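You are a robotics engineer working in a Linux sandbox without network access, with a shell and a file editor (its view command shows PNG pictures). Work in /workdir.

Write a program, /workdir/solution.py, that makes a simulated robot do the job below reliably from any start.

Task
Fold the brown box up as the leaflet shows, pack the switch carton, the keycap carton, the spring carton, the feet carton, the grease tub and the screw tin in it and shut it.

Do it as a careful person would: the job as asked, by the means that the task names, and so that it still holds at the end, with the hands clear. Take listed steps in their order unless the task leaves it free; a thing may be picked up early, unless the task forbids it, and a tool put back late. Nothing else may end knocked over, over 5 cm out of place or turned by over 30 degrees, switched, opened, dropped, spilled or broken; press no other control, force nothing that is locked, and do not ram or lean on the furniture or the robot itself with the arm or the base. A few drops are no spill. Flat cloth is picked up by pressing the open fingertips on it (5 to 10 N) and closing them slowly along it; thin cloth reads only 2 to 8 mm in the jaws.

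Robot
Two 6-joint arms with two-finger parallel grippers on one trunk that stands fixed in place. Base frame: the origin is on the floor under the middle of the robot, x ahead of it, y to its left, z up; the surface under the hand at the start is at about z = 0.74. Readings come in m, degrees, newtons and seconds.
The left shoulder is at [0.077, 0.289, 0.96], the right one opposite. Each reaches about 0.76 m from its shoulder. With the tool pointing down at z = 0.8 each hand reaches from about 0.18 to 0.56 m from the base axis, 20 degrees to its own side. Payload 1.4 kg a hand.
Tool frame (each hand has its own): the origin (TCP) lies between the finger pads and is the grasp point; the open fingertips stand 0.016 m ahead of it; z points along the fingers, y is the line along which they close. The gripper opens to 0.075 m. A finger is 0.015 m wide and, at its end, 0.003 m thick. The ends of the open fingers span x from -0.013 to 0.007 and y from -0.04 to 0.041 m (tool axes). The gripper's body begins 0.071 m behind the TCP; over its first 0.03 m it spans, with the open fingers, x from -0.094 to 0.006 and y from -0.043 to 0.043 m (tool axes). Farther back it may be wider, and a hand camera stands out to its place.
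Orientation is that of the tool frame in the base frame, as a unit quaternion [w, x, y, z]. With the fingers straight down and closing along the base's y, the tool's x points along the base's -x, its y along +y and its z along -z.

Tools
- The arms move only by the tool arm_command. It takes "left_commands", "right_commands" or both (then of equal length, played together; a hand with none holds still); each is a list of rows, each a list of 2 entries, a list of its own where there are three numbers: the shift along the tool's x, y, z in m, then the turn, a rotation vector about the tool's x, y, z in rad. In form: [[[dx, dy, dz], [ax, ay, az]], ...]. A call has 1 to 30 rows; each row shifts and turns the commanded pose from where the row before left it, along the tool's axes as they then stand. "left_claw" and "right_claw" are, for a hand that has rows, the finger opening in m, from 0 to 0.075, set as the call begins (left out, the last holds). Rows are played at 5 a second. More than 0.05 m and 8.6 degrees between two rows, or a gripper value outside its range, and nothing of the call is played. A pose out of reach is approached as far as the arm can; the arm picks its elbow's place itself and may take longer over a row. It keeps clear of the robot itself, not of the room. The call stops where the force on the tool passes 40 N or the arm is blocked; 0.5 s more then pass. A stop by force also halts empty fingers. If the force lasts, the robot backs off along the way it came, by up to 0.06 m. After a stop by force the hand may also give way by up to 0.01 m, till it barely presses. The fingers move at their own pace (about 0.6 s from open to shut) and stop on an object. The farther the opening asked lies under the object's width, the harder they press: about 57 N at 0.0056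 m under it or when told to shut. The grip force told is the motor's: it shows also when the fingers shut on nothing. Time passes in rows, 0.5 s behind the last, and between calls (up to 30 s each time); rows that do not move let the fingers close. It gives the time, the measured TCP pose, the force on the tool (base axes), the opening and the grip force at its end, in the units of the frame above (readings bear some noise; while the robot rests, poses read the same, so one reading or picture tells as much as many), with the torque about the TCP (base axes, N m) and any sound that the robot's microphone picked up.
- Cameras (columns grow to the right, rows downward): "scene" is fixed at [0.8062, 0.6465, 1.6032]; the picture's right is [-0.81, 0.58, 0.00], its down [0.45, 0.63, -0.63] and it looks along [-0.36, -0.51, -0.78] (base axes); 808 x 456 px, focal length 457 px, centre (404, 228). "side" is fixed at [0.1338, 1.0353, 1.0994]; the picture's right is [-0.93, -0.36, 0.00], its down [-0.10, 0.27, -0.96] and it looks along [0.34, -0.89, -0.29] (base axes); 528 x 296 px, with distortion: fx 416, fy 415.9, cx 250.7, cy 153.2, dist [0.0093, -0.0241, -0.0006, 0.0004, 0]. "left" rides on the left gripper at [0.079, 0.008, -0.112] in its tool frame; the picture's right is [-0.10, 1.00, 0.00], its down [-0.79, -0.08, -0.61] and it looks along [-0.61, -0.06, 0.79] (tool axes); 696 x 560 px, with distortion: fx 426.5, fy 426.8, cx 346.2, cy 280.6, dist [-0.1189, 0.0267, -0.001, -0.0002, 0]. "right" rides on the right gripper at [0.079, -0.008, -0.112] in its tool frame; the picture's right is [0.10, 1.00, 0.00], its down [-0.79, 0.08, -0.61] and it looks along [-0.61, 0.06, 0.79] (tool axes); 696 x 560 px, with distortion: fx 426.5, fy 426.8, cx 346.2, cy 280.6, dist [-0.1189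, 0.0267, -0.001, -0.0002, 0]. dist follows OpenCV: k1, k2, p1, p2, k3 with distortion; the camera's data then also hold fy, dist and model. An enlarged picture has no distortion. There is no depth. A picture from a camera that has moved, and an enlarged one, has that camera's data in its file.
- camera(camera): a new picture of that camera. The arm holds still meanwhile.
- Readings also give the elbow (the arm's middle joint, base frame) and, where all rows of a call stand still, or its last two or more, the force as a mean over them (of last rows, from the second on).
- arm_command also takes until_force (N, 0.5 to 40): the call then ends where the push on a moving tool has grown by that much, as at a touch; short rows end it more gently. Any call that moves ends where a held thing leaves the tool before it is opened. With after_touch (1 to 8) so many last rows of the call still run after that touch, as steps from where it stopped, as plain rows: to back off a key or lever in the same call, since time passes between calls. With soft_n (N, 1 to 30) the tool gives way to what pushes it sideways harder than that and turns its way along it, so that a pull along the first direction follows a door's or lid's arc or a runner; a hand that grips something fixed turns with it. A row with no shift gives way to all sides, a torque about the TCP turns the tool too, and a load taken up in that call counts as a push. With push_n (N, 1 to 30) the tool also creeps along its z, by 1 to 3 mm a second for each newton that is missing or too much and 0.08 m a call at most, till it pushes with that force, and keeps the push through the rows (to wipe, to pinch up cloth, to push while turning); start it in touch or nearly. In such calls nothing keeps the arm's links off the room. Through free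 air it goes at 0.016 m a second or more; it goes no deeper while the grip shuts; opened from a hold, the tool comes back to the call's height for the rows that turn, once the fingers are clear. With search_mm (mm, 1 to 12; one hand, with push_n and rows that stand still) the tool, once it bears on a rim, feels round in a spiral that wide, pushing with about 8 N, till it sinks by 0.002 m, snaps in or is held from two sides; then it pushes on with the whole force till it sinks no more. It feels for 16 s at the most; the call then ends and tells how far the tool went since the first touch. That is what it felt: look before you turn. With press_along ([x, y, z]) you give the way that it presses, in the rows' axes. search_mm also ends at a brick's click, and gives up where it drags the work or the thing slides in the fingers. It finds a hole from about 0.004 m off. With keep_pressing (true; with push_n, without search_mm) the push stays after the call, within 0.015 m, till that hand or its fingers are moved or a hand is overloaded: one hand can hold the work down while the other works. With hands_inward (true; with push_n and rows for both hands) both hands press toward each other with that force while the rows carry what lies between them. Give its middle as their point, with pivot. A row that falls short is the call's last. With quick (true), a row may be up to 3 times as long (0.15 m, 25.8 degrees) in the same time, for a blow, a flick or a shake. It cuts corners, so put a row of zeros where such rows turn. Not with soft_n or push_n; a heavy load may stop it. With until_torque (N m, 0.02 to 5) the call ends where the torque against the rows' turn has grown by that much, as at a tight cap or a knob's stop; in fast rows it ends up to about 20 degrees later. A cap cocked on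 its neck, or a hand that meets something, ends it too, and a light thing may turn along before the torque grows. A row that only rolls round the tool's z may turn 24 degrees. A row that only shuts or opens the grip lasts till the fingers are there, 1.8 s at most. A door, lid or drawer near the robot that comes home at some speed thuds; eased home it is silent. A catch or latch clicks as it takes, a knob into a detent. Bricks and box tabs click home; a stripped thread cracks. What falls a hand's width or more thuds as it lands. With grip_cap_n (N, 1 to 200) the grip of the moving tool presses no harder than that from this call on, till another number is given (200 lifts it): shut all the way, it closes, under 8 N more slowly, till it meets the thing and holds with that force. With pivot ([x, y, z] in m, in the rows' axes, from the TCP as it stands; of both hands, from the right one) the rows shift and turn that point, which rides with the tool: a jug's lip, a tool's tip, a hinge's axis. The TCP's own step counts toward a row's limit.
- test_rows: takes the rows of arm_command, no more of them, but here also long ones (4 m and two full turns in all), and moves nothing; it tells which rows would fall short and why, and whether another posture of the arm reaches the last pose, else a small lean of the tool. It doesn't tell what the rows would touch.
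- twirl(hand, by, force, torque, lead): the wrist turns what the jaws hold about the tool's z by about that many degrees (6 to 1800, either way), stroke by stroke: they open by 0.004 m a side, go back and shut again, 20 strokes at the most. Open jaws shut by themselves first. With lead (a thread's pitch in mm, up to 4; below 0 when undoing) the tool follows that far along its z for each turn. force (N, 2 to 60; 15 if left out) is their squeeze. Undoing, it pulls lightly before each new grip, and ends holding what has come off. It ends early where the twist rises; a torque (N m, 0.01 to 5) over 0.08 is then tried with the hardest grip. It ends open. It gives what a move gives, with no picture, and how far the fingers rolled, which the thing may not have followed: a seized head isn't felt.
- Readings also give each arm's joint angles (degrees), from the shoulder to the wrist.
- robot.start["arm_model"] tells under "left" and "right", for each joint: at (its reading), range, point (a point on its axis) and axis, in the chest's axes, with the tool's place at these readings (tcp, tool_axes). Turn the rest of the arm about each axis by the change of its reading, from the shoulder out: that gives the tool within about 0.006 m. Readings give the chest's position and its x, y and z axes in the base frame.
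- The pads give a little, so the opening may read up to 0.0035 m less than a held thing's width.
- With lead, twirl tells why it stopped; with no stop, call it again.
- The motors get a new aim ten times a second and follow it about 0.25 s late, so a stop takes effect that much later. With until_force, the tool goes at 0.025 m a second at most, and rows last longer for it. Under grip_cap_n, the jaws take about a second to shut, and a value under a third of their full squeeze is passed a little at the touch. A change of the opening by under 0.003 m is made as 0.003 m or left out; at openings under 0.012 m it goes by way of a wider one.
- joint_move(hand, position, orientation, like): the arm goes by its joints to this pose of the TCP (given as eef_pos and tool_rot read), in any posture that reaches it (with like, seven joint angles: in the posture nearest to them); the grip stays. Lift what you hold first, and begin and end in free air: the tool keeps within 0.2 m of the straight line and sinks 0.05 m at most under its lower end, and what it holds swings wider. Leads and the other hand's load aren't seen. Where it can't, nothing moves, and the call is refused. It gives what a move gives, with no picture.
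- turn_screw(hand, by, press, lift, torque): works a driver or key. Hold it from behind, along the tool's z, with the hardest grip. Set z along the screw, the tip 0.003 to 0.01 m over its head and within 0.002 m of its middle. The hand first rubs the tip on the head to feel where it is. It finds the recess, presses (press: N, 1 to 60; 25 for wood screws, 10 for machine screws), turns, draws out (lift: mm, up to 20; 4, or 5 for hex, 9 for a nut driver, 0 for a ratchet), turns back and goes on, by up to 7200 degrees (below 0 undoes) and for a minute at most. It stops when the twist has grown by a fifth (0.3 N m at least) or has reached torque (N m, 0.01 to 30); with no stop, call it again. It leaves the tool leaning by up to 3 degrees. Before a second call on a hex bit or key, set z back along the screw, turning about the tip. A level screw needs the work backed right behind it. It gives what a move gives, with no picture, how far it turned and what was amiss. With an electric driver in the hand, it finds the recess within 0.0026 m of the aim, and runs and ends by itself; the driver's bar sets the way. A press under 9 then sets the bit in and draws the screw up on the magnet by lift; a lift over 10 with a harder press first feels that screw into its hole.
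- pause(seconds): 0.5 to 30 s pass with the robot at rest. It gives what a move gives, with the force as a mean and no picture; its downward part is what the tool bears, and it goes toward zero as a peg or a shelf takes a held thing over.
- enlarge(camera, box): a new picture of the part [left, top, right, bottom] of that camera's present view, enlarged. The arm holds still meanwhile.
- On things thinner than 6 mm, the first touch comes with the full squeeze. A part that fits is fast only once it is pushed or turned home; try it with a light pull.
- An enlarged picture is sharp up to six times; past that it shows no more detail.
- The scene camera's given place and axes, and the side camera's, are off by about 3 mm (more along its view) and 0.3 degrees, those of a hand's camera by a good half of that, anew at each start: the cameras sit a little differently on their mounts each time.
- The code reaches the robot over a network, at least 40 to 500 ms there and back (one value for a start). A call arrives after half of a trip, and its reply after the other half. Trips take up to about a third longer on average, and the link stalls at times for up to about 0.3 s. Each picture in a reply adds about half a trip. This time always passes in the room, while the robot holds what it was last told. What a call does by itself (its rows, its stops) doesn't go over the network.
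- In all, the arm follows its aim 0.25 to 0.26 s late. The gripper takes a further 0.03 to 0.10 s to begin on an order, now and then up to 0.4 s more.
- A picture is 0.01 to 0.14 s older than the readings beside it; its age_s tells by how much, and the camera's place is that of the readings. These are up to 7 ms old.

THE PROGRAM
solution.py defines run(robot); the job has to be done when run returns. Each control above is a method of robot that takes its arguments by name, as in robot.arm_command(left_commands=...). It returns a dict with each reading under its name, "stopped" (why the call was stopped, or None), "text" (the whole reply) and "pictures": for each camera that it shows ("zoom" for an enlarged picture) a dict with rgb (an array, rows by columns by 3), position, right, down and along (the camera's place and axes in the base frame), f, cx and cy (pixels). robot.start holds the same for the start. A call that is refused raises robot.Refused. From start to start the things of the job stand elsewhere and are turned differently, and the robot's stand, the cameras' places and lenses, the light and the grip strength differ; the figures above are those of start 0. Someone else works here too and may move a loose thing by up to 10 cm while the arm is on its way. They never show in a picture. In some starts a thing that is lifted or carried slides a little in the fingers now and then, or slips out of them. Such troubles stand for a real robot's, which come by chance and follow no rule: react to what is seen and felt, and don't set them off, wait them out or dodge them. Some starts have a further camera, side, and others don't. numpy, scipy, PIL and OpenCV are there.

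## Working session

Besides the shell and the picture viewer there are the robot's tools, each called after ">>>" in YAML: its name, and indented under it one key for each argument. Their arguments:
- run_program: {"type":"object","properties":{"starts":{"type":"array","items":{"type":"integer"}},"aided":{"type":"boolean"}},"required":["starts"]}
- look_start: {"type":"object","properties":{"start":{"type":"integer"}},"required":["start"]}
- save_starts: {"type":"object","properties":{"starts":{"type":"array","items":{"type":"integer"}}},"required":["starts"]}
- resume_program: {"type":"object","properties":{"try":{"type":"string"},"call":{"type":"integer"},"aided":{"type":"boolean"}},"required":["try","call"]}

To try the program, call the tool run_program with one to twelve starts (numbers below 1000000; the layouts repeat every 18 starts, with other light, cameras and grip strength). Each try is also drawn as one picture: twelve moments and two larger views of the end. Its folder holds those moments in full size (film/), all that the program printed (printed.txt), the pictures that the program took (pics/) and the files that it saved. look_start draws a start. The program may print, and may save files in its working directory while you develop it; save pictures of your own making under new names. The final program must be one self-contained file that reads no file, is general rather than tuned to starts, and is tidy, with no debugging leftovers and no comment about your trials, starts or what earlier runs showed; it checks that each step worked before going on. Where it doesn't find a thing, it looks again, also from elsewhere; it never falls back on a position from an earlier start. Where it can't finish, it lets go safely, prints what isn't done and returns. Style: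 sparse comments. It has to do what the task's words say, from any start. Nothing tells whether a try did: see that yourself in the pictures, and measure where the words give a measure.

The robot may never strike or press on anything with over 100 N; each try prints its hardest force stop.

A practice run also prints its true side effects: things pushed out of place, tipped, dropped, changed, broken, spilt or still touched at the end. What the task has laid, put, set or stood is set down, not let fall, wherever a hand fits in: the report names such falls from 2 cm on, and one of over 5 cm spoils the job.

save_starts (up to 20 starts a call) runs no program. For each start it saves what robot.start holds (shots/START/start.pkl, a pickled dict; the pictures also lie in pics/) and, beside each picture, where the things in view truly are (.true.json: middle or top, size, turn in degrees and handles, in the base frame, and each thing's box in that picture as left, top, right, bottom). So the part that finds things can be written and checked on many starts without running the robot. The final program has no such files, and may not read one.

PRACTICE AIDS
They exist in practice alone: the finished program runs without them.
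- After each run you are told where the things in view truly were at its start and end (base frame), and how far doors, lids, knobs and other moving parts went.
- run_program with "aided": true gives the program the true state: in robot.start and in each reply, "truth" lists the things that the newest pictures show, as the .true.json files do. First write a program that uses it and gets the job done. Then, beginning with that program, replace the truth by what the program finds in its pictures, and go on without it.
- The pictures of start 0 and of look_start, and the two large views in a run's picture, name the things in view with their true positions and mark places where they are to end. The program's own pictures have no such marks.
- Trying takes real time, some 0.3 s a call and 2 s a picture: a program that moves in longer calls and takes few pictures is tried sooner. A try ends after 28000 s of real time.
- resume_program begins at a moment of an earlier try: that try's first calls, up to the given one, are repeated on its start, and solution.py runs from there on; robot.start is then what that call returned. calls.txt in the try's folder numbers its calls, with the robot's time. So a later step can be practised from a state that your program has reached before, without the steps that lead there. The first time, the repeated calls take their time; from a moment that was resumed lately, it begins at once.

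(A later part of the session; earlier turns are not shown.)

```bash
cd /workdir && cat job.py
```

```text
# ---------------------------------------------------------------- moving about

FAR = 0.64
PLATFORM = np.array([0.17, 0.0, 0.895])
KEEP, SAG, CREEP = 0.6, 2.0, 5.5


def leaning(degrees, toward, y):
    """Tool axes: fingers down but leaning so that they point toward a compass angle; y is the closing line's angle."""
    heading = rot(EZ, toward) @ EX
    return rot(np.cross(heading, EZ), degrees) @ frame(-EZ, rot(EZ, y) @ EX)


def at(point, R, tip=TIP):
    """The tool pose that puts its point tip at a point given in mm."""
    return pose(np.asarray(point, float) / 1000 - R @ tip, R)


def crease(box, name):
    """A crease's frame: x across the flat panel, y along the crease from its middle, z out of the parent's inner face."""
    parent, point, axis, outline = PANELS[name]
    middle = point + axis * ((outline - point) @ axis).mean()
    return box.panels()[parent] @ pose(middle, np.column_stack([np.cross(EZ, axis), -axis, EZ]))


def width(name):
    _, point, axis, outline = PANELS[name]
    return 1000 * ((outline - point) @ np.cross(EZ, axis)).max()


def polar(r, degrees, along=0.0):
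    return np.array([r * math.cos(math.radians(degrees)), along, r * math.sin(math.radians(degrees))])


def astride(degrees, lean, flip):
    """Tool axes in a crease's frame, with the fingers flat along a panel folded that far."""
    z, x = -polar(1, degrees), flip * EY
    return np.column_stack([x, np.cross(z, x), z]) @ turn_about(0 * EY, EY, math.radians(lean))[:3, :3]


def corner(lean, y=0.0):
    """The point of the fingertip that leads when the hand leans."""
    return TIP + [-0.005 * np.clip(lean / 10, -1, 1), y / 1000, 0]


def settled(rest, held, seconds):
    """Where a crease springs back to after being held folded."""
    return max(rest, rest + (KEEP * held - SAG - rest) * (1 - math.exp(-seconds / CREEP)))


def card_gap(box, points, names):
    least, frames = 1.0, box.panels()
    for name in names:
        outline = PANELS[name][3]
        p = apply(inv(frames[name]), points)
        edge = np.roll(outline, -1, 0) - outline
        normal = np.c_[edge[:, 1], -edge[:, 0]] / np.linalg.norm(edge, axis=1)[:, None]
        beside = (p[:, :2] @ normal.T - (outline[:, :2] * normal).sum(1)).max(1)
        least = min(least, np.hypot(np.maximum(beside, 0), p[:, 2]).min() - CARD / 2)
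    return least


class Worker:
    """Knows where the box is and keeps the arms clear of it, of the room and of each other."""

    def __init__(self, robot):
        self.rig = Rig(robot)
        self.left, self.right = self.rig.left, self.rig.right
        self.box = None
        self.stock = 0.04
        self.weight = None

    def other(self, arm):
        return self.rig.arms[OTHER[arm.name]]

    def gap(self, arm, q, opening, box=None, touched=(), other=None):
        """The least room round an arm, in m; the fingers may meet what touched names."""
        box = box or self.box
        fingers, body, bones = arm.cloud(q, opening)
        hand = np.r_[fingers, body]
        other = self.other(arm).hull() if other is None else other
        gaps = [body[:, 2].min() - TABLE, fingers[:, 2].min() - TABLE + (0.014 if "table" in touched else 0),
                bones[:, 2].min() - BONE - TABLE, FAR - hand[:, 0].max(), (hand - PLATFORM)[:, [0, 2]].max(1).min(),
                np.maximum(hand[:, 1] + 0.02, hand[:, 2] - TABLE - self.stock).min() if self.stock else 1.0,
                card_gap(box, body, NAMES), card_gap(box, bones, NAMES) - BONE,
                card_gap(box, fingers, [name for name in NAMES if name not in touched])]
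        for tree, radius in other:
            gaps += [tree.query(hand[::4])[0].min() - radius - 0.025, tree.query(bones)[0].min() - radius - BONE - 0.025]
        self.why = int(np.argmin(gaps))
        return min(gaps)

    def choose(self, options, touched, what, avoid=None):
        """The best of options (cost, arm, way, [(pose, opening, box), ...]) that is within reach and clear.

        avoid stands in for the other arm's present hull."""
        ranked = []
        for cost, arm, way, keys in options:
            room = 15.0
            for T, _, _ in keys:
                room = min(room, arm.room(arm.joints(T)))
                if room < 3:
                    break
            else:
                ranked.append((cost - 0.5 * room, len(ranked), arm, way, keys))
        best = (np.inf, None, None)
        hulls = {arm: self.other(arm).hull() if avoid is None else avoid for arm in (self.left, self.right)}
        for cost, _, arm, way, keys in sorted(ranked):
            if cost >= best[0]:
                break
            gap = 0.012
            for T, opening, box in keys:
                gap = min(gap, self.gap(arm, arm.joints(T), opening, box, touched, hulls[arm]))
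                if gap < 0.003:
                    break
            else:
                best = min(best, (cost + 1500 * (0.012 - gap), arm, way), key=lambda b: b[0])
        if best[1] is None:
            raise Trouble(f"no hand gets at {what}")
        log('choose', what, best[1].name, str(best[2])[:40], round(best[0], 1), 'of', len(ranked))
        return best[1:]

    def travel(self, arm, T, claw=None):
        """Through free air to a pose, over whatever is in the way."""
        if arm.adrift:
            self.rig.swing(arm, arm.now)
        opening = max(arm.claw, claw or 0)
        ends = [arm.want, arm.plan([T])[0]]
        other = self.other(arm).hull()
        needed = min([0.025] + [self.gap(arm, q, opening, other=other) - 0.003 for q in ends])

        def raised(T, height):
            inward = (arm.chain.points[0] - T[:3, 3]) * [1, 1, 0]
            lift = max(0.0, height - T[2, 3])
            return shifted(T, lift * EZ + unit(inward) * lift * np.interp(np.linalg.norm(inward), [0.42, 0.55], [0, 0.6]))

        def joined(A, B):
            a, b = arm.joints(A), arm.joints(B)
            n = max(1, math.ceil(np.abs((b - a) * [0.5, 0.5, 0.4, 0.25, 0.25, 0.22]).max() / 0.028))
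            return [arm.true(a + (b - a) * (i + 1) / n) for i in range(n - 1)] + [B]

        best = (-1.0, None)
        for height, by_home in itertools.product((0.0, 0.86, 0.9, 0.95, 1.0, 1.05), (False, True)):
            A, B = raised(arm.goal, height), raised(T, height)
            middle = joined(A, self.home(arm)) + joined(self.home(arm), B) if by_home else joined(A, B)
            path = line(arm.goal, A, 0.025) + middle + (line(B, T, 0.025) if height > T[2, 3] else [])
            joints = [arm.joints(P) for P in path]
            if min(map(arm.room, joints)) > 1 and np.abs(np.diff([arm.want] + joints, axis=0)).max() < 1:
                gap = min(self.gap(arm, q, opening, other=other) for q in joints)
                best = max(best, (gap - 0.002 * by_home, path), key=lambda b: b[0])
                if best[0] >= needed:
                    break
        if best[0] < min(needed, 0.005):
            raise Trouble(f"the {arm.name} hand has no free way to {np.round(T[:3, 3], 3)}")
        self.rig.play({arm: best[1]}, {} if claw is None else {arm: claw})

    def home(self, arm):
        return pose([0.27, 0.42, 0.96] if arm is self.left else [0.30, -0.22, 0.95], leaning(0, 0, 90))

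    def pause(self, seconds):
        self.rig.call("pause", seconds=seconds)

    # ------------------------------------------------------------ looking

    def survey(self):
        """Finds the blank, and by it how far the arms and cameras truly are from where they read."""
        rig = self.rig
        for arm in (self.right, self.left):
            rig.swing(arm, self.home(arm))
        scene = rig.picture("scene")
        self.box = seek_box(scene, Box(x=0.45, y=0.2))
        self.box = fit([scene], self.box, dict(x=0.01, y=0.01, yaw=2), [None], (4, 3, 2, 2))[0]
        centre = pose([self.box["x"], self.box["y"], TABLE])
        stations = {
            self.left: [((-30, 130, 130), 0, 0, 0), ((-60, -10, 70), 0, 0, 10), ((-90, -20, 70), 35, 200, 20),
                        ((-50, -60, 130), 10, 0, 90), ((-20, 30, 90), 35, -80, 45), ((-30, 30, 80), 45, 0, 90),
                        ((-40, 40, 110), 10, 0, 160), ((-30, 90, 90), 0, 0, 90)],
            self.right: [((-80, -200, 130), 0, 0, 140), ((-50, -150, 120), 10, 60, 130), ((-30, -90, 80), 20, 60, 180),
                         ((-20, -30, 100), 40, 60, 150), ((-40, -60, 80), 35, 60, 70), ((-60, -120, 110), 30, 60, 220)]}
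        views = {}
        for arm, places in stations.items():
            views[arm] = []
            for point, *angles in places:
                T = centre @ at(point, leaning(*angles))
                if arm.room(arm.joints(T)) > 3 and self.gap(arm, arm.joints(T), OPEN) > 0.035:
                    self.travel(arm, T, OPEN)
                    views[arm].append(rig.picture(arm.name))
            self.travel(arm, self.home(arm))
            arm.mount = fit_mount(views[arm], arm.mount, arm.opening)
            for view in list(views[arm]):
                view.T = arm.true(view.q) @ arm.mount
                seek_camera(view, self.box)
                report = fit([view], self.box, {}, [(0.015, 3, view.T[:3, 3] + 0.15 * view.T[:3, 2])], (12, 8, 5, 3, 2, 2))[1]
                log(arm.name, 'view', round(share(report), 2), report[0, 1].sum())
                if share(report) < 0.6 or report[0, 1].sum() < 40:
                    views[arm].remove(view)
        self.calibrate(views)

    def calibrate(self, views):
        """Finds the joints' zero errors and the blank's place that together explain the hand cameras' views."""
        box, B = self.box, self.box.frame
        spread = np.radians([1, 1.5, 2, 3, 2, 3])
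        points = apply(inv(B), edge_points(box)[0] + EZ * CARD / 2)
        seen = {view: seen_edges(view, box, view.T) for arm in views for view in views[arm]}

        def placed(x):
            return box.but(x=box["x"] + 0.005 * x[0], y=box["y"] + 0.005 * x[1], yaw=box["yaw"] + 0.4 * x[2])

        def misses(x):
            out, moved = [x], apply(placed(x).frame, points)
            for arm, zero in zip(views, x[3:].reshape(2, 6) * spread):
                for view in views[arm]:
                    index, _, uv, normal = seen[view]
                    miss = ((view.pixels(moved[index], arm.chain.forward(view.q + zero) @ arm.mount) - uv) * normal).sum(1)
                    out.append(miss * 1.5 / math.sqrt(len(miss)) * (1 + np.mean(miss ** 2) / 16) ** -0.3)
            return np.concatenate(out)

        result = least_squares(misses, np.zeros(15))
        log('calibration', result.x, 'px', np.array([np.linalg.norm(m) / 1.5 for m in np.split(result.fun[15:], np.cumsum([len(s[0]) for s in seen.values()])[:-1])]))
        self.box = placed(result.x)
        for arm, zero in zip(views, result.x[3:].reshape(2, 6) * spread):
            arm.zero = zero
        view = self.overview()
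        view.T = self.box.frame @ inv(B) @ view.T
        report = fit([view], self.box, {}, [(0.004, 0.3, self.box.frame[:3, 3])])[1]
        self.rig.fixed["scene"].T = view.T @ inv(view.told) @ self.rig.fixed["scene"].told
        log('scene', share(report))

    def overview(self):
        corners = np.concatenate([apply(T, PANELS[name][3]) for name, T in self.box.panels().items()])
        middle = (corners.min(0) + corners.max(0)) / 2
        return self.rig.picture("scene", middle, 1.7 * np.linalg.norm(corners - middle, axis=1).max())

    def look(self, arm=None, **free):
        """Finds the box and the creases named in free (name: spread) anew; corrects the arm's idea of its pose, too."""
        views, loose = [self.overview()], [None]
        unsure = [name for name in free if free[name] >= 8]
        sure = [name for name in NAMES if not set(unsure) & set(lineage(name))]
        place = dict(x=0.006, y=0.006, yaw=2.0)
        box, report = fit(views, self.box, dict(place, **{key: free[key] for key in PLACE if key in free}), loose, (20, 12, 8, 5, 3, 2), sure)
        if share(report, sure) < 0.55:
            other, found = fit(views, seek_box(views[0], self.box, 0.11, 30), place, loose, (8, 5, 3, 2), sure)
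            if found[0, 0].sum() > 1.2 * report[0, 0].sum():
                box = other
        if arm:
            arm.fix = np.eye(4)
            views.append(self.rig.picture(arm.name))
            loose.append((0.002, 0.5, arm.now[:3, 3]))
            before = views[1].T
            if unsure:
                box = fit(views, box, place, loose, (12, 8, 5, 3), sure)[0]
        for name in unsure:
            box = seek_fold(views, box, [name], 3 * free[name])
        self.box, report = fit(views, box, dict(free, **place), loose, (5, 3, 2, 2) if unsure else (12, 8, 5, 3, 2, 2))
        if arm:
            arm.fix = views[1].T @ inv(before)
        check(self, views, report, free, arm)
        return report

    def weigh(self, arm, spots, force, avoid=None):
        """Holds the box down by pressing shut fingers on it at one of the spots (panel, x, y in mm), clear of avoid."""
        def tool(way, lift=0.0):
            (_, x, y), *angles = way
            return self.box.frame @ at((x, y, 1.5 + lift), leaning(*angles))

        touched = [spot[0] for spot in spots] + ["table"]
        if self.weight is arm:
            if self.gap(arm, arm.q, 0, touched=touched, other=avoid) > 0.005:
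                return
            self.unweigh()
        away = apply(self.box.frame, np.r_[spots[0][1:], 0] / 1000) - arm.chain.points[0]
        heading = round(math.degrees(math.atan2(away[1], away[0])) - self.box["yaw"])
        ways = itertools.product(spots, (0, 15, 25, 35, 45), heading + np.array([0, -30, 30, -60, 60]), heading + np.arange(-180, 180, 45))
        options = [(2 * spots.index(way[0]) + 0.1 * abs(way[1] - 25), arm, way, [(tool(way, lift), 0, self.box) for lift in (0, 40)])
                   for way in ways]
        way = self.choose(options, touched, "a place to hold the box down", avoid)[1]
        arm.contact = TIP
        self.travel(arm, tool(way, 40), 0.0)
        self.rig.move(arm, tool(way, 8), tool(way), step=0.008)
        self.rig.press(arm, -force * EZ, 4)
        self.weight = arm

    def unweigh(self):
        arm, self.weight = self.weight, None
        if arm:
            self.rig.press(arm, 0 * EZ, 4)
            self.rig.move(arm, shifted(arm.goal, 0.04 * EZ), step=0.015)

    def rest(self, arm):
        if self.weight is arm:
            self.unweigh()
        self.travel(arm, self.home(arm))
```

```bash
cd /workdir && cat fold.py && cat dev.py && cat mk.sh last.sh && cat dry.py && cat e13.py
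```

```text
# ---------------------------------------------------------------- folding

PACKING = dict(x=0.39, y=0.12, yaw=-10.0)


def blend(a, b, u):
    return a.but({key: a[key] + u * (b[key] - a[key]) for key in a})


def tipped(box, degrees):
    """The box tipped about its back crease so that its front rises, or for less than 0 about its front crease."""
    rise = 0.0815 * math.sin(math.radians(abs(degrees)))
    return box.but(roll=-degrees, z=rise, back=box["back"] + max(degrees, 0))


def bent(box, name, by):
    """The box with a panel turned further; creases in a row share the turn."""
    names = lineage(name)[:-1] if name in ("inner", "tuck") else [name]
    return box.but({name: box[name] + by / len(names) for name in names})


class Grasp:
    """A hand's hold on a panel by its faces: r from the crease, along it, slanting toward its end."""

    def __init__(self, name, r, along, slant, flip):
        self.name, self.r, self.along, self.slant, self.flip = name, r, along, slant, flip

    def __repr__(self):
        return str((self.r, self.along, self.slant, self.flip))

    def tool(self, box, back=0.0, aside=0.0):
        degrees = box[self.name]
        return crease(box, self.name) @ at(polar(self.r, degrees, self.along) + polar(aside, degrees - 90),
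                                           astride(degrees, self.flip * self.slant, self.flip), TIP + EZ * back / 1000)


class Job(Worker):
    def hook(self, name):
        """One fingertip holds the card down by the crease while the other lifts the panel by its edge."""
        rig, rest = self.rig, max(self.box[name], 0.0)
        inside, flat = 7.0, rest < 7
        span = polar(width(name), rest)[0] + inside
        wide = span + 6
        level = 90 - math.degrees((3.2 if flat else 1.0) / wide)

        def tool(way, opening, degrees, lift=0.0):
            along, lean, flip = way[:3]
            return crease(self.box, name) @ at((-inside, along, 1.5 + lift), astride(degrees, lean, flip), corner(lean, -flip * opening / 2))

        clear = polar(width(name), rest)[2] + 25
        options = [(0.2 * abs(way[1]) + 0.02 * abs(way[0]) - 0.4 * way[3], arm, way,
                    [(tool(way, wide, level, clear), wide / 1000, self.box), (tool(way, wide, level), wide / 1000, self.box),
                     (tool(way, wide + 10, 90 + way[3]), (wide + 10) / 1000, self.box.but({name: rest + way[3]}))])
                   for arm in (self.left, self.right)
                   for way in itertools.product((0, -25, 25, -50, 50), (0, 10, -10, 20, -20, 30), (1, -1),
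                                                (22,) if flat else (55, 48, 42, 35, 28, 22))]
        arm, way = self.choose(options, (name, PANELS[name][0], "table"), f"the {name} panel's edge")
        arm.contact = corner(way[1], -way[2] * wide / 2)
        self.travel(arm, tool(way, wide, level, clear), wide / 1000)
        self.look(arm, **{name: 3})
        rig.move(arm, tool(way, wide, level, 7), step=0.015)
        rig.settle(arm)
        rig.move(arm, tool(way, wide, level), step=0.003)
        rig.press(arm, -16 * EZ, 4)
        if flat:
            fingers = (inv(crease(self.box, name)) @ arm.now)[:3, 2]
            level = math.degrees(math.atan2(-fingers[2], -fingers[0])) - 0.1
            rig.move(arm, tool(way, wide, level))
        tilt(self, arm, name)
        rig.play({arm: [tool(way, span, level)] * 7}, {arm: 0.0}, grip_cap_n=5 if flat else 6)
        shut = 1000 * arm.opening
        arm.contact = corner(way[1], -way[2] * shut / 2)
        if flat or rest > 20:
            rig.grip(arm, (shut - (1.5 if flat else 3)) / 1000, 2, grip_cap_n=200)
        tilt(self, arm, name)
        for turn in (13, way[3]) if flat else way[3:]:
            rig.move(arm, tool(way, shut, 90 + turn), degrees=2.5, push=-13 * EZ)
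            if not self.grips(arm):
                break
            self.pause(9)
            tilt(self, arm, name)
            if self.grips(arm):
                self.box[name] = settled(self.box[name], rest + 1.15 * turn, 9)
        loose = min(shut + 16, 1000 * OPEN)
        rig.play({arm: [tool(way, loose, 90 + turn)] * 3}, {arm: loose / 1000}, grip_cap_n=200)
        rig.press(arm, 0 * EZ, 4)
        rig.move(arm, tool(way, loose, 90 + turn, 10), tool(way, loose, 90 + turn / 3, polar(width(name), self.box[name])[2] + 25), step=0.015)
        self.look(arm, **{name: 6})

    def grips(self, arm):
        return arm.opening > 0.001 and self.rig.reply[arm.name + "_grasp_force"] > 0.8

    def pinch(self, grasps, plans, aheads=(0,), arms=None, spots=None):
        """Takes a panel by its faces, so that one of the plans (cost, states of the box) can follow.

        grasps holds (cost, grasp); the hand may come at a low panel steeper, by one of aheads (degrees).
        With spots, the other hand first holds the box down at one of them."""
        rig, name = self.rig, grasps[0][1].name

        def onset(grasp, ahead, back):
            aside = 0.5 * (grasp.r + width(name)) * math.sin(math.radians(ahead))
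            return grasp.tool(self.box.but({name: self.box[name] + ahead}), back, aside), 0.024 + 0.0004 * ahead

        options = [(cost + more + 0.25 * ahead, arm, (grasp, ahead, plan),
                    [onset(grasp, ahead, back) + (self.box,) for back in (40, 0)] + [(grasp.tool(box), CARD, box) for box in plan])
                   for arm in arms or (self.left, self.right) for cost, grasp in grasps for more, plan in plans for ahead in aheads]
        arm, (grasp, ahead, plan) = self.choose(options, (name,), f"the {name} panel", [] if spots else None)
        if spots:
            poses = [onset(grasp, ahead, back)[0] for back in (40, 0)] + [grasp.tool(box, back) for box in plan for back in (0, 45)]
            self.weigh(self.other(arm), spots, 9, arm.hull(poses) + arm.hull())
        arm.contact = TIP
        self.travel(arm, *onset(grasp, ahead, 40))
        self.look(arm, **{name: 3})
        rig.move(arm, onset(grasp, ahead, 0)[0], step=0.012)
        self.box = bent(self.box, name, ahead)
        shut = grasp.tool(self.box)
        rig.play({arm: line(arm.goal, shut, 0.008) + [shut] * 3}, {arm: 0.0}, grip_cap_n=200)
        state(self, arm)
        if not self.grips(arm):
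            raise Trouble(f"the {name} panel was missed")
        return arm, grasp, plan

    def steer(self, holds, box, pushes=None, step=0.01, degrees=4.0):
        """Brings the box to a new state by the pinched panels; holds gives each arm's grasp."""
        n = 2
        for grasp in holds.values():
            ends = [grasp.tool(blend(self.box, box, u)) for u in np.linspace(0, 1, 5)]
            n = max(n, math.ceil(sum(len(line(A, B, step / 10, degrees / 10)) for A, B in zip(ends[:-1], ends[1:])) / 10))
        states = [blend(self.box, box, (i + 1) / n) for i in range(n)]
        self.rig.play({arm: list(map(grasp.tool, states)) for arm, grasp in holds.items()}, {}, pushes)
        self.box = Box(box)

    def release(self, arm, grasp):
        self.rig.press(arm, 0 * EZ, 2)
        self.rig.grip(arm, 0.026)
        self.rig.move(arm, grasp.tool(self.box, 45), step=0.015)

    def crimp(self, arm, grasp, steep, to):
        """Bends a pinched panel of the flat blank over; then the outer fingertip alone presses it on, far past square."""
        rig, name, rest = self.rig, grasp.name, self.box[grasp.name]
        self.steer({arm: grasp}, self.box, {arm: -5 * EZ})
        self.steer({arm: grasp}, self.box.but({name: steep}), degrees=2.5)
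        self.pause(5)

        def tool(degrees, lean, opening):
            arm.contact = corner(grasp.flip * grasp.slant, grasp.flip * opening / 2)
            point = polar(grasp.r + 2, degrees, grasp.along) + polar(1.5, degrees - 90)
            return crease(self.box, name) @ at(point, astride(90 + lean, grasp.flip * grasp.slant, grasp.flip), arm.contact)

        rig.press(arm, -7 * EZ)
        for u in np.minimum(np.arange(1, 27) / 8, 1):
            opening = 3 + 26 * min(1.3 * u, 1)
            rig.track(arm, tool(steep + u * (to - steep), (steep - 90) * (1 - u) + 4 * u, opening), [(-EZ, 2, 16)], opening / 1000)
        state(self, arm); snap(self, 'crimp')
        self.pause(5)
        self.box[name] = settled(0, to, 99)
        rig.play({arm: [tool(degrees, 4, opening) for degrees in np.linspace(to, self.box[name] - 15, 14)]}, pushes={arm: 0 * EZ})
        rig.move(arm, shifted(arm.goal, 0.045 * EZ), step=0.015)

    def side(self, name, place):
        """Raises a side wall; once it is held, the blank is also drawn to its place."""
        for _ in range(10):
            rest = self.box[name]
            if rest > 87.5:
                return
            if rest > 28:
                grasps = [(0.2 * abs(slant) + 0.02 * abs(along), Grasp(name, 31, along, slant, flip))
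                          for along in (0, -40, 40) for slant in (0, 10, -10, 20, -20, 30, -30) for flip in (1, -1)]
                upright = self.box.but({name: 90})
                plans = [(0.5 * (135 - to), [upright, upright.but(place), upright.but(place, **{name: to})]) for to in (135, 130, 125)]
                try:
                    arm, grasp, plan = self.pinch(grasps, plans, (5, 15, 25, 32) if rest < 70 else (0,))
                except Trouble as e:
                    log(e)
                else:
                    self.steer({arm: grasp}, plan[0], {arm: -4 * EZ})
                    if place:
                        self.rig.press(arm, 0 * EZ)
                        self.steer({arm: grasp}, plan[1], step=0.006, degrees=2)
                        self.look()
                    self.crimp(arm, grasp, plan[2][name], 154)
                    self.look(arm, **{name: 6})
                    continue
            self.hook(name)
        raise Trouble(f"the {name} side won't stay up")

    def carry(self, place, names=("near", "far"), arms=None):
        """Draws the box to a place by one of its walls."""
        for name in names:
            grasps = [(0.1 * abs(slant) + 0.05 * abs(along), Grasp(name, 33, along, slant, flip))
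                      for along in (0, -30, 30) for slant in (0, 15, -15, 30, -30) for flip in (1, -1)]
            try:
                arm, grasp, _ = self.pinch(grasps, [(0, [blend(self.box, self.box.but(place), u) for u in (0.5, 1)])], arms=arms)
                break
            except Trouble:
                if name == names[-1]:
                    raise
        self.steer({arm: grasp}, self.box.but(place), step=0.006, degrees=2)
        self.release(arm, grasp)
        self.look(arm)

    def ear(self, name):
        """Bends an ear well past square, so that it springs back to square."""
        side = PANELS[name][0]
        up = np.sign(crease(self.box, name)[2, 1])
        grasps = [(0.2 * abs(lean), Grasp(name, r, 8 * up, -up * (90 + lean), flip))
                  for r in (38, 33) for lean in (0, 10, -10, -20, -30) for flip in (1, -1)]
        plans = [(1.5 * (152 - to), [self.box.but({name: a}) for a in (30, 60, 90, 120, to)]) for to in (152, 148, 144, 140)]
        across = 1 if side == "near" else -1
        spots = [("inner", across * x, -172) for x in (75, 40, 0)]
        arm, grasp, plan = self.pinch(grasps, plans, arms=[self.left], spots=spots)
        rest, to = self.box[name], plan[-1][name]
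        self.steer({arm: grasp}, self.box.but({name: to}), degrees=3)
        snap(self, 'to'); state(self, arm)
        self.pause(18)
        self.steer({arm: grasp}, self.box.but({name: settled(rest, to, 99)}), degrees=6)
        self.release(arm, grasp)
        self.look(arm, **{name: 8, side: 3})

    def ears(self):
        for side, ends in (("near", ("front", "back")), ("far", ("front", "back"))):
            self.rest(self.left)
            for end in ends:
                self.ear(f"{side} {end} ear")
        self.rest(self.right)

    def wall_grasps(self, name):
        return [(0.1 * abs(slant) + 0.05 * abs(along), Grasp(name, 33, along, slant, flip))
                for along in (0, -30, 30) for slant in (0, 15, -15, 30, -30) for flip in (1, -1)]

    def front(self):
        """One hand tips the box so that the other can take the flat front by its faces and raise it."""
        rig, left, right, flat = self.rig, self.left, self.right, self.box
        back = np.sign(crease(flat, "near")[:3, 1] @ flat.frame[:3, 1])
        grasps = [(0.2 * (20 - slant), Grasp("near", 33, 40 * back, -slant * back, flip)) for slant in (20, 10, 0) for flip in (1, -1)]
        _, side, (raised, _) = self.pinch(grasps, [(0, [tipped(flat, 14), flat.but(PACKING)])], arms=[left])
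        self.steer({left: side}, raised, {left: 1.0 * EZ}, degrees=2)
        self.look(roll=3, pitch=2, z=0.004, front=2, back=3)
        flat = flat.but({key: self.box[key] for key in ("x", "y", "yaw")})
        grasps = [(0.1 * abs(slant) + 0.05 * abs(along), Grasp("inner", 30, along, slant, flip))
                  for along in (0, -20, 20, -40, 40) for slant in (0, 15, -15, 30, -30) for flip in (1, -1)]
        plans = [(-1.0 * less, [flat.but(front=40, rim=3, inner=7), flat.but(front=90, inner=less)]) for less in (0, -6, -12, -18)]
        _, grasp, (half, up) = self.pinch(grasps, plans, (20, 27, 34), [right])
        snap(self, 'pinched', size=0.4)
        right.contact = TIP + 0.037 * EZ
        self.steer({left: side, right: grasp}, half, {left: -12 * EZ, right: 3 * half.panels()["front"][:3, 2]})
        snap(self, 'half', size=0.4); state(self, left); state(self, right)
        for u in np.minimum(np.arange(1, 33) / 18, 1):
            box = blend(half, up, u)
            rig.track(right, grasp.tool(box), [(box.panels()["front"][:3, 2], 0, 7)])
            if u in (0.5,): snap(self, 'on', size=0.4); state(self, left); state(self, right)
        self.box = up
        snap(self, 'held', size=0.4); state(self, left); state(self, right)
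        self.steer({right: grasp}, up.but(front=settled(0, 90, 99)), {right: 0 * EZ, left: -12 * EZ})
        right.contact = TIP
        self.release(right, grasp)
        self.rest(right)
        rig.press(left, 0 * EZ, 4)
        self.steer({left: side}, self.box.but(PACKING), step=0.006, degrees=2)
        self.release(left, side)
        self.rest(left)
        self.look(front=8, rim=3, inner=8)

    def roll(self):
        """A finger rolls the inner wall over the ears; then the jaws squeeze it home against the front wall."""
        rig, arm = self.rig, self.right

        def stages():
            return [self.box] + [self.box.but(front=90, rim=max(rim, self.box["rim"]), inner=max(inner, self.box["inner"]))
                                 for rim, inner in ((15, 25), (35, 55), (55, 80), (72, 93), (90, 90))]

        def hand(box):
            slope = box["front"] + box["rim"] + box["inner"]
            return [np.interp(slope, (50, 130, 180, 225, 255, 270), values) for values in (
                (42, 30, 25, 15, 6, 0), (27, 27, 29, 33, 35, 36), (0.01, 0.042, 0.042, 0.035, 0.021, 0.009))]

        def tool(way, box, back=0.0):
            (along, slant, flip), (lean, r, opening) = way, hand(box)
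            point = polar(r, box["inner"], along) + polar(1.5 + back, box["inner"] - 90)
            R = box.frame[:3, :3] @ rot(EX, lean) @ rot(EY, slant) @ frame(-EZ, flip * EY)
            return at(1000 * apply(crease(box, "inner"), point / 1000), R, TIP + EY * flip * opening / 2)

        options = [(0.1 * abs(way[1]) + 0.05 * abs(way[0]), arm, way, [(tool(way, box), hand(box)[2], box) for box in stages()])
                   for way in itertools.product((0, -15, 15), (0, -10, -20), (1, -1))]
        way = self.choose(options, ("front", "rim", "inner", "near front ear", "far front ear"), "the inner wall", [])[1]
        self.travel(arm, tool(way, self.box, 20) @ pose(-0.02 * EZ), hand(self.box)[2])
        self.weigh(self.left, [("base", 0, 55), ("base", 0, 70)], 14, arm.hull([tool(way, box) for box in stages()]))
        self.look(arm, front=3, rim=3, inner=3)
        rig.move(arm, tool(way, self.box, 12), tool(way, self.box, 4), step=0.008)
        ways = [(self.box.frame[:3, 1], 0, 2.5), (EZ, -11, 2)]
        for a, b in zip(stages(), stages()[1:]):
            n = len(line(tool(way, a), tool(way, b), 0.005, 2.5))
            for i in range(n):
                box = blend(a, b, (i + 1) / n)
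                arm.contact = TIP + EY * way[2] * arm.opening / 2
                rig.track(arm, tool(way, box), ways, hand(box)[2])
            state(self, arm); snap(self, f'{box["front"]:.0f} {box["rim"]:.0f} {box["inner"]:.0f}', (0, -70, 30), 0.25)
        self.box = box
        rig.grip(arm, 0.0); state(self, arm)
        snap(self, 'shut', (0, -70, 30), 0.25)

    def lock(self):
        rig, arm = self.rig, self.right
        rig.play({arm: [arm.goal] * 2}, pushes={arm: 0 * EZ, self.left: -5 * EZ})
        rig.grip(arm, 0.03)
        snap(self, 'opened', (0, -70, 30), 0.25)
        rig.move(arm, arm.goal @ pose(-0.06 * EZ), step=0.015)
        self.rest(self.left)


import pickle, os
LOG = open('log.txt', 'w')
def log(*a):
    print(*[x.round(2) if isinstance(x, np.ndarray) else round(x, 4) if isinstance(x, float) else x for x in a], file=LOG, flush=True)
_call = Rig.call
def _counted(self, control, **k):
    self.calls = getattr(self, 'calls', 0) + 1
    r = _call(self, control, **k)
    if 'truth' in r: self.truth = r['truth']
    if r.get('text'):
        for l in r['text'].split('\n'):
            if not l.startswith(('left_', 'right_', 'chest', 'clock', 'left joints', 'right joints', 'taken')) and 'times; it has' not in l: log('   TEXT', self.calls, l)
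    return r
Rig.call = _counted
def _plain(o):
    if isinstance(o, Box): return ('Box', dict(o))
    if isinstance(o, View): return ('View', {k: v for k, v in o.__dict__.items() if k not in ('light',)})
    if isinstance(o, Arm): return ('Arm', o.name)
    return ('raw', o)
def save(job, name):
    d = dict(calls=job.rig.calls, start=job.start0,
             arms={n: {k: v for k, v in a.__dict__.items() if k != 'chain'} for n, a in job.rig.arms.items()},
             fixed={n: v.T for n, v in job.rig.fixed.items()},
             job={k: _plain(v) for k, v in job.__dict__.items() if k not in ('rig', 'left', 'right', 'start0')})
    pickle.dump(d, open(f'ck_{name}.pkl', 'wb')); log('CHECKPOINT', name, 'call', job.rig.calls)
def begin(robot):
    if not RESUME:
        job = Job(robot); job.start0 = {k: v for k, v in robot.start.items()}; job.rig.calls = 0
        return job
    d = pickle.load(open(f'/workdir/runs/{RESUME[0]}/ck_{RESUME[1]}.pkl', 'rb'))
    class Fake:
        start = d['start']
    job = Job(Fake); job.rig.robot = robot; job.start0 = d['start']; job.rig.calls = d['calls']
    for n, a in job.rig.arms.items(): a.__dict__.update(d['arms'][n])
    for n, T in d['fixed'].items(): job.rig.fixed[n].T = T
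    for k, (kind, v) in d['job'].items(): setattr(job, k, Box(v) if kind == 'Box' else job.rig.arms[v] if kind == 'Arm' else v)
    return job
SHOTS = []
def snap(job, label, around=(0, 0, 30), size=0.25, cams=('scene',), truth=True):
    for c in cams:
        v = job.rig.picture(c, apply(job.box.frame, np.array(around) / 1000), size) if c not in OTHER else job.rig.picture(c)
        SHOTS.append((label, v.rgb))
    msg = ''
    if truth and getattr(job.rig, 'truth', None):
        try:
            tb = true_box(job.rig.truth); b = [t for t in job.rig.truth if t['name'] == 'brown box'][0]
            msg = f"x {tb['x']:.4f} y {tb['y']:.4f} yaw {tb['yaw']:.1f} z {b['centre'][2]} tilt {b.get('tilt')} " + ' '.join(f'{k}={tb[k]:.0f}' for k in tb.known if abs(tb[k]) > 0.5)
            job.tb = tb
        except Exception as e: msg = repr(e)
    log(f'[{len(SHOTS) - 1}]', label, '|', short(msg))
def short(m):
    for a in ('near', 'far'):
        for b in ('front', 'back'): m = m.replace(f'{a} {b} ear', a[0] + b[0] + 'e')
    return m
def state(job, arm):
    Bi = inv(job.box.frame)
    log('    ', arm.name, 'tip', (1000 * apply(Bi @ arm.now, arm.contact)).round(1), 'lag', (1000 * Bi[:3, :3] @ (apply(arm.now, arm.contact) - apply(arm.goal, arm.contact))).round(1), 'push', (Bi[:3, :3] @ arm.push).round(1), 'F', (Bi[:3, :3] @ arm.force).round(1), 'open', round(1000 * arm.opening, 1), 'grip', (job.rig.reply or {}).get(arm.name + '_grasp_force'))
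def finish(cols=3, width=540):
    if SHOTS:
        ims = [cv2.resize(s[1], None, fx=width / s[1].shape[1], fy=width / s[1].shape[1], interpolation=cv2.INTER_AREA) if s[1].shape[1] / s[1].shape[0] > 1.5 else cv2.resize(s[1][:440], (int(width * 0.564 * 696 / 440), int(width * 0.564)), interpolation=cv2.INTER_AREA) for s in SHOTS]
        for k in range(0, len(ims), 12):
            tile(ims[k:k + 12], f'sheet{k // 12}.png', cols, 1.0, [f'{i} {s[0]}' for i, s in enumerate(SHOTS)][k:k + 12])
        for i, s in enumerate(SHOTS): Image.fromarray(s[1]).save(f'shot{i}.jpg', quality=90)
def run(robot):
    import traceback
    job = begin(robot)
    try:
        experiment(job)
    except Exception:
        log(traceback.format_exc()[-900:]); print('FAILED')
    finally:
        finish()
def check(job, views, report, free, arm):
    msg = ''
    if getattr(job.rig, 'truth', None):
        try:
            tb = true_box(job.rig.truth); b = job.box
            msg = f"err {1000*(b['x']-tb['x']):.1f} {1000*(b['y']-tb['y']):.1f} {b['yaw']-tb['yaw']:.1f} " + ' '.join(f"{k}={b[k]:.0f}/{tb[k]:.0f}" if k in tb.known else f"{k}={b[k]:.0f}/?" for k in NAMES[1:] if k in free or (k in tb.known and abs(b[k] - tb[k]) > 4))
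        except Exception as e: msg = repr(e)
    else: msg = ' '.join(f"{k}={job.box[k]:.3g}" for k in free)
    fx = (1000 * (apply(arm.fix, arm.now[:3, 3]) - arm.now[:3, 3])).round(1) if arm else ''
    log('look', job.rig.calls, ' '.join(f'{share(r):.2f}/{int(r[1].sum())}' for r in report), fx, short(msg))
    if KEEPVIEWS:
        pickle.dump(dict(views=[dict(rgb=cv2.imencode('.jpg', v.rgb, [1, 95])[1], T=v.T, f=v.f, centre=v.centre, dist=v.dist, hidden=cv2.imencode('.png', v.hidden)[1]) for v in views], box=dict(job.box), free=free, truth=getattr(job.rig, 'truth', None)), open(f'look{job.rig.calls}.pkl', 'wb'))
KEEPVIEWS = True
def tilt(job, arm, name):
    T = inv(crease(job.box, name)) @ arm.now; w = arm.opening / 2
    tips = sorted([1000 * apply(T, TIP + [0, s * w, 0]) for s in (1, -1)], key=lambda p: p[0])
    log('      in', tips[0][[0, 2]].round(1), 'out', tips[1][[0, 2]].round(1), 'open', round(2000 * w, 1), 'grip', job.rig.reply[arm.name + '_grasp_force'], 'F', arm.force)
#!/bin/bash
# usage: mk.sh exp.py [run checkpoint]
cd /workdir
if [ -n "$2" ]; then R="('$2','$3')"; grep -h "CHECKPOINT $3 " runs/$2/log.txt; else R=None; fi
(cat kin.py see.py act.py job.py fold.py devvis.py dev.py; echo "RESUME=$R"; cat $1) > solution.py
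python3 -m py_compile solution.py
#!/bin/bash
d=$(ls -d /workdir/runs/* | tail -1); echo $d; cp $d/sheet0.png /workdir/sheet0.png 2>/dev/null; cp $d/sheet1.png /workdir/sheet1.png 2>/dev/null; cp $d/sheet2.png /workdir/sheet2.png 2>/dev/null; tail -${1:-70} $d/log.txt | cut -c1-${2:-220}
import pickle,time,sys
exec(''.join(open(f'/workdir/{n}.py').read() for n in ('kin','see','act','job','fold','devvis')))
QUIET=False
def log(*a):
    if not QUIET: print(*[str(x).replace('np.float64','').replace('np.int64','')[:70] for x in a])
def snap(*a,**k): pass
state=tilt=check=save=snap
def _send(self,aims,claws,**o):
    for a,c in claws.items(): a.claw=c; a.opening=max(c,0.002)
    for a in aims: a.q=a.want.copy(); a.told=aims[a][-1]
Rig.send=_send
def _swing(self,arm,T): arm.q=arm.plan([T])[0]; arm.restart(); arm.adrift=False
Rig.swing=_swing
Rig.call=lambda self,*a,**k: None
Job.look=lambda self,*a,**k: None
Job.grips=lambda self,arm: True
_s=pickle.load(open('/workdir/shots/4/start.pkl','rb'))
def fresh(box,seed=None):
    class R: start=_s
    job=Job(R); job.box=box
    for a in (job.left,job.right):
        if seed is not None: a.zero=np.radians(np.random.default_rng(seed+(a is job.left)*999).normal(size=6)*[0.5,0.8,1,1.5,1,1.5])
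        job.rig.swing(a,job.home(a))
    return job
EARS={n:89 for n in NAMES if n.endswith(' ear')}
def experiment(job):
    job.weight=None; job.left.adrift=job.right.adrift=False
    job.side('near',{}); job.box['far']=86; job.side('far',{}); save(job,'sides')
    job.look(**{n:8 for n in NAMES if n.endswith(' ear')}); snap(job,'sides',size=0.35)
```

```bash
cd /workdir && ./last.sh 60 200; ls runs | tail -5
```

```text
/workdir/runs/034_start4
choose the near panel left ((31, 0, 0, 1), 0, [{'x': np.float64(0.3 -2.5 of 83
look 417 0.73/225 0.80/81 [ 0.5 -0.1  2.1] err 5.1 -9.2 -0.9 near=81/79
     left tip [-107.6   -5.2   26.1] lag [-1.  -5.2 -4.5] push [0. 0. 0.] F [0.2 0.3 1.1] open 2.0 grip 60.0
     left tip [-73.9  -3.1  10.8] lag [-1.4 -3.1 -5. ] push [ 0.  0. -2.] F [-0.9  0.4  0. ] open 28.5 grip 0.1
[0] crimp | x 0.4260 y 0.2218 yaw -5.7 z 0.741 tilt 0 near=80 nfe=-1 nbe=-1 far=86
look 456 0.68/229 0.54/79 [ 1.1 -0.8  1.8] err 5.1 -9.8 -1.1 near=90/70
choose the far panel left ((31, 0, 0, -1), 0, [{'x': np.float64(0. -6.1 of 96
look 459 0.63/263 0.69/43 [-0.3  0.2  0.3] err 5.2 -9.9 -1.1 near=90/70 far=86/86
     left tip [102.5  -5.2  23.7] lag [-1.1 -5.2 -7.2] push [0. 0. 0.] F [-0.9  0.6  2.3] open 2.0 grip 60.0
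     left tip [69.2 -2.7  6.9] lag [-3.3 -2.7 -8.9] push [ 0.  0. -2.] F [-1.3  0.5  0.4] open 28.1 grip 0.0
[1] crimp | x 0.3781 y 0.2271 yaw -7.7 z 0.741 tilt 0 far=89 ffe=-10 fbe=-11 near=70
look 498 0.62/270 0.66/41 [-1.9  0.3  0. ] err 5.4 -9.9 -1.1 far=78/79
choose the far panel left ((31, -40, -20, -1), 0, [{'x': np.float6 9.7 of 6
look 501 0.62/204 0.50/64 [-0.7  0.  -0.4] err 5.7 -9.9 -1.0 near=90/70 far=79/79
     left tip [107.4 -44.   27.2] lag [ 0.  -4.  -3.2] push [0. 0. 0.] F [1.9 0.5 0.5] open 2.0 grip 59.8
     left tip [ 69.8 -40.1   5.1] lag [ -2.7  -0.1 -10.7] push [ 0.  0. -2.] F [-0.8  0.6  0.5] open 28.3 grip 0.4
[2] crimp | x 0.3576 y 0.2300 yaw -8.0 z 0.741 tilt 0 far=91 ffe=-10 fbe=-11 near=70
look 540 0.62/249 0.72/58 [-0.9  1.2 -0.1] err 5.3 -9.3 -1.1 near=90/70 far=79/79
choose the far panel left ((31, 0, 0, -1), 0, [{'x': np.float64(0. -3.5 of 78
look 544 0.66/243 0.36/57 [ 0.1 -0.  -0.3] err 5.4 -9.2 -1.1 far=79/79
     left tip [106.2  -2.2  25.6] lag [-1.3 -2.2 -4.8] push [0. 0. 0.] F [1.4 0.6 1.1] open 2.0 grip 60.5
     left tip [69.7 -1.8  7.8] lag [-2.8 -1.8 -8. ] push [ 0.  0. -2.] F [-1.1 -0.7  0.5] open 28.1 grip 0.1
[3] crimp | x 0.3308 y 0.2332 yaw -7.6 z 0.741 tilt 0 far=88 ffe=-11 fbe=-11 near=70
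look 583 0.62/267 0.63/42 [-0.9  0.5  0.3] err 5.3 -8.8 -1.0 far=76/76
choose the far panel left ((31, 0, 0, -1), 0, [{'x': np.float64(0. -3.9 of 87
look 586 0.63/240 0.60/51 [-0.9  0.4  0.3] err 5.2 -8.8 -1.0 far=76/76
     left tip [107.2  -2.4  25. ] lag [-1.8 -2.4 -5.1] push [0. 0. 0.] F [-0.8  0.7  1.9] open 2.0 grip 60.1
     left tip [69.8 -1.1  7.9] lag [-2.7 -1.1 -7.9] push [ 0.  0. -2.] F [-0.4  0.   0.5] open 28.1 grip 0.1
[4] crimp | x 0.3069 y 0.2383 yaw -8.1 z 0.741 tilt 0 far=89 ffe=-10 fbe=-11 near=70
look 625 0.63/266 0.67/42 [-0.4  0.8  0.6] err 5.8 -8.5 -1.2 far=77/77
choose the far panel left ((31, 0, 0, -1), 0, [{'x': np.float64(0. -7.5 of 120
look 628 0.63/238 0.63/50 [-0.3  0.3 -0.6] err 5.6 -8.5 -1.2 far=77/77
     left tip [107.7  -2.2  25.8] lag [-0.8 -2.2 -4.4] push [0. 0. 0.] F [ 0.7 -1.5  3.2] open 2.0 grip 60.0
     left tip [70.4 -1.7  9. ] lag [-2.1 -1.7 -6.8] push [ 0.  0. -2.] F [-0.5 -0.9  0.3] open 28.1 grip 0.1
[5] crimp | x 0.2862 y 0.2430 yaw -8.6 z 0.741 tilt 0 far=90 ffe=-11 fbe=-11 near=70
look 667 0.58/253 0.74/45 [-0.1  0.8  0.6] err 5.7 -8.4 -1.1 far=77/77
choose the far panel left ((31, 0, 0, 1), 0, [{'x': np.float64(0.3 -7.5 of 120
look 671 0.58/244 0.54/90 [ 0.4 -0.8 -0.6] err 5.5 -8.1 -1.1 far=77/77
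     left tip [107.9  -4.2  24.9] lag [-0.7 -4.2 -5.3] push [0. 0. 0.] F [ 0.  -0.1  3.7] open 2.0 grip 60.3
     left tip [70.9 -3.6  8.8] lag [-1.6 -3.6 -7. ] push [ 0.  0. -2.] F [-0.5 -0.5  0.1] open 28.1 grip 0.1
[6] crimp | x 0.2629 y 0.2480 yaw -10.9 z 0.74 tilt 6 far=87 ffe=-11 fbe=-11 near=70
look 710 0.64/239 0.62/82 [-0.6 -1.8  0.5] err 5.7 -7.9 -1.2 near=90/70 far=80/80
choose the far panel left ((31, 0, 0, 1), 0, [{'x': np.float64(0.2 -5.0 of 126
look 713 0.63/241 0.57/84 [ 0.4 -1.7 -0.4] err 5.6 -7.9 -1.2 far=80/80
     left tip [105.5  -3.3  25. ] lag [-1.4 -3.3 -5.5] push [0. 0. 0.] F [-0.2  0.1  3.5] open 2.0 grip 60.3
     left tip [70.6 -4.1  9.5] lag [-1.9 -4.1 -6.3] push [ 0.  0. -2.] F [-1.4  0.7  0.3] open 28.6 grip 0.0
[7] crimp | x 0.2482 y 0.2491 yaw -11.4 z 0.737 tilt 10 far=87 ffe=-10 fbe=-11 near=70
look 752 0.28/224 0.10/52 [ 0.1 -0.1  0.2] err 16.4 -21.2 -4.7 far=90/71
CHECKPOINT sides call 752
look 753 0.26/197  err 11.0 -21.4 -4.0 nfe=4/? nbe=-8/? far=90/71 ffe=-22/-10 fbe=-6/-11
[8] sides | x 0.2699 y 0.2346 yaw -0.8 z 0.74 tilt 23 far=71 ffe=-10 fbe=-11
030_start4
031_start4
032_start4
033_start4
034_start4
```

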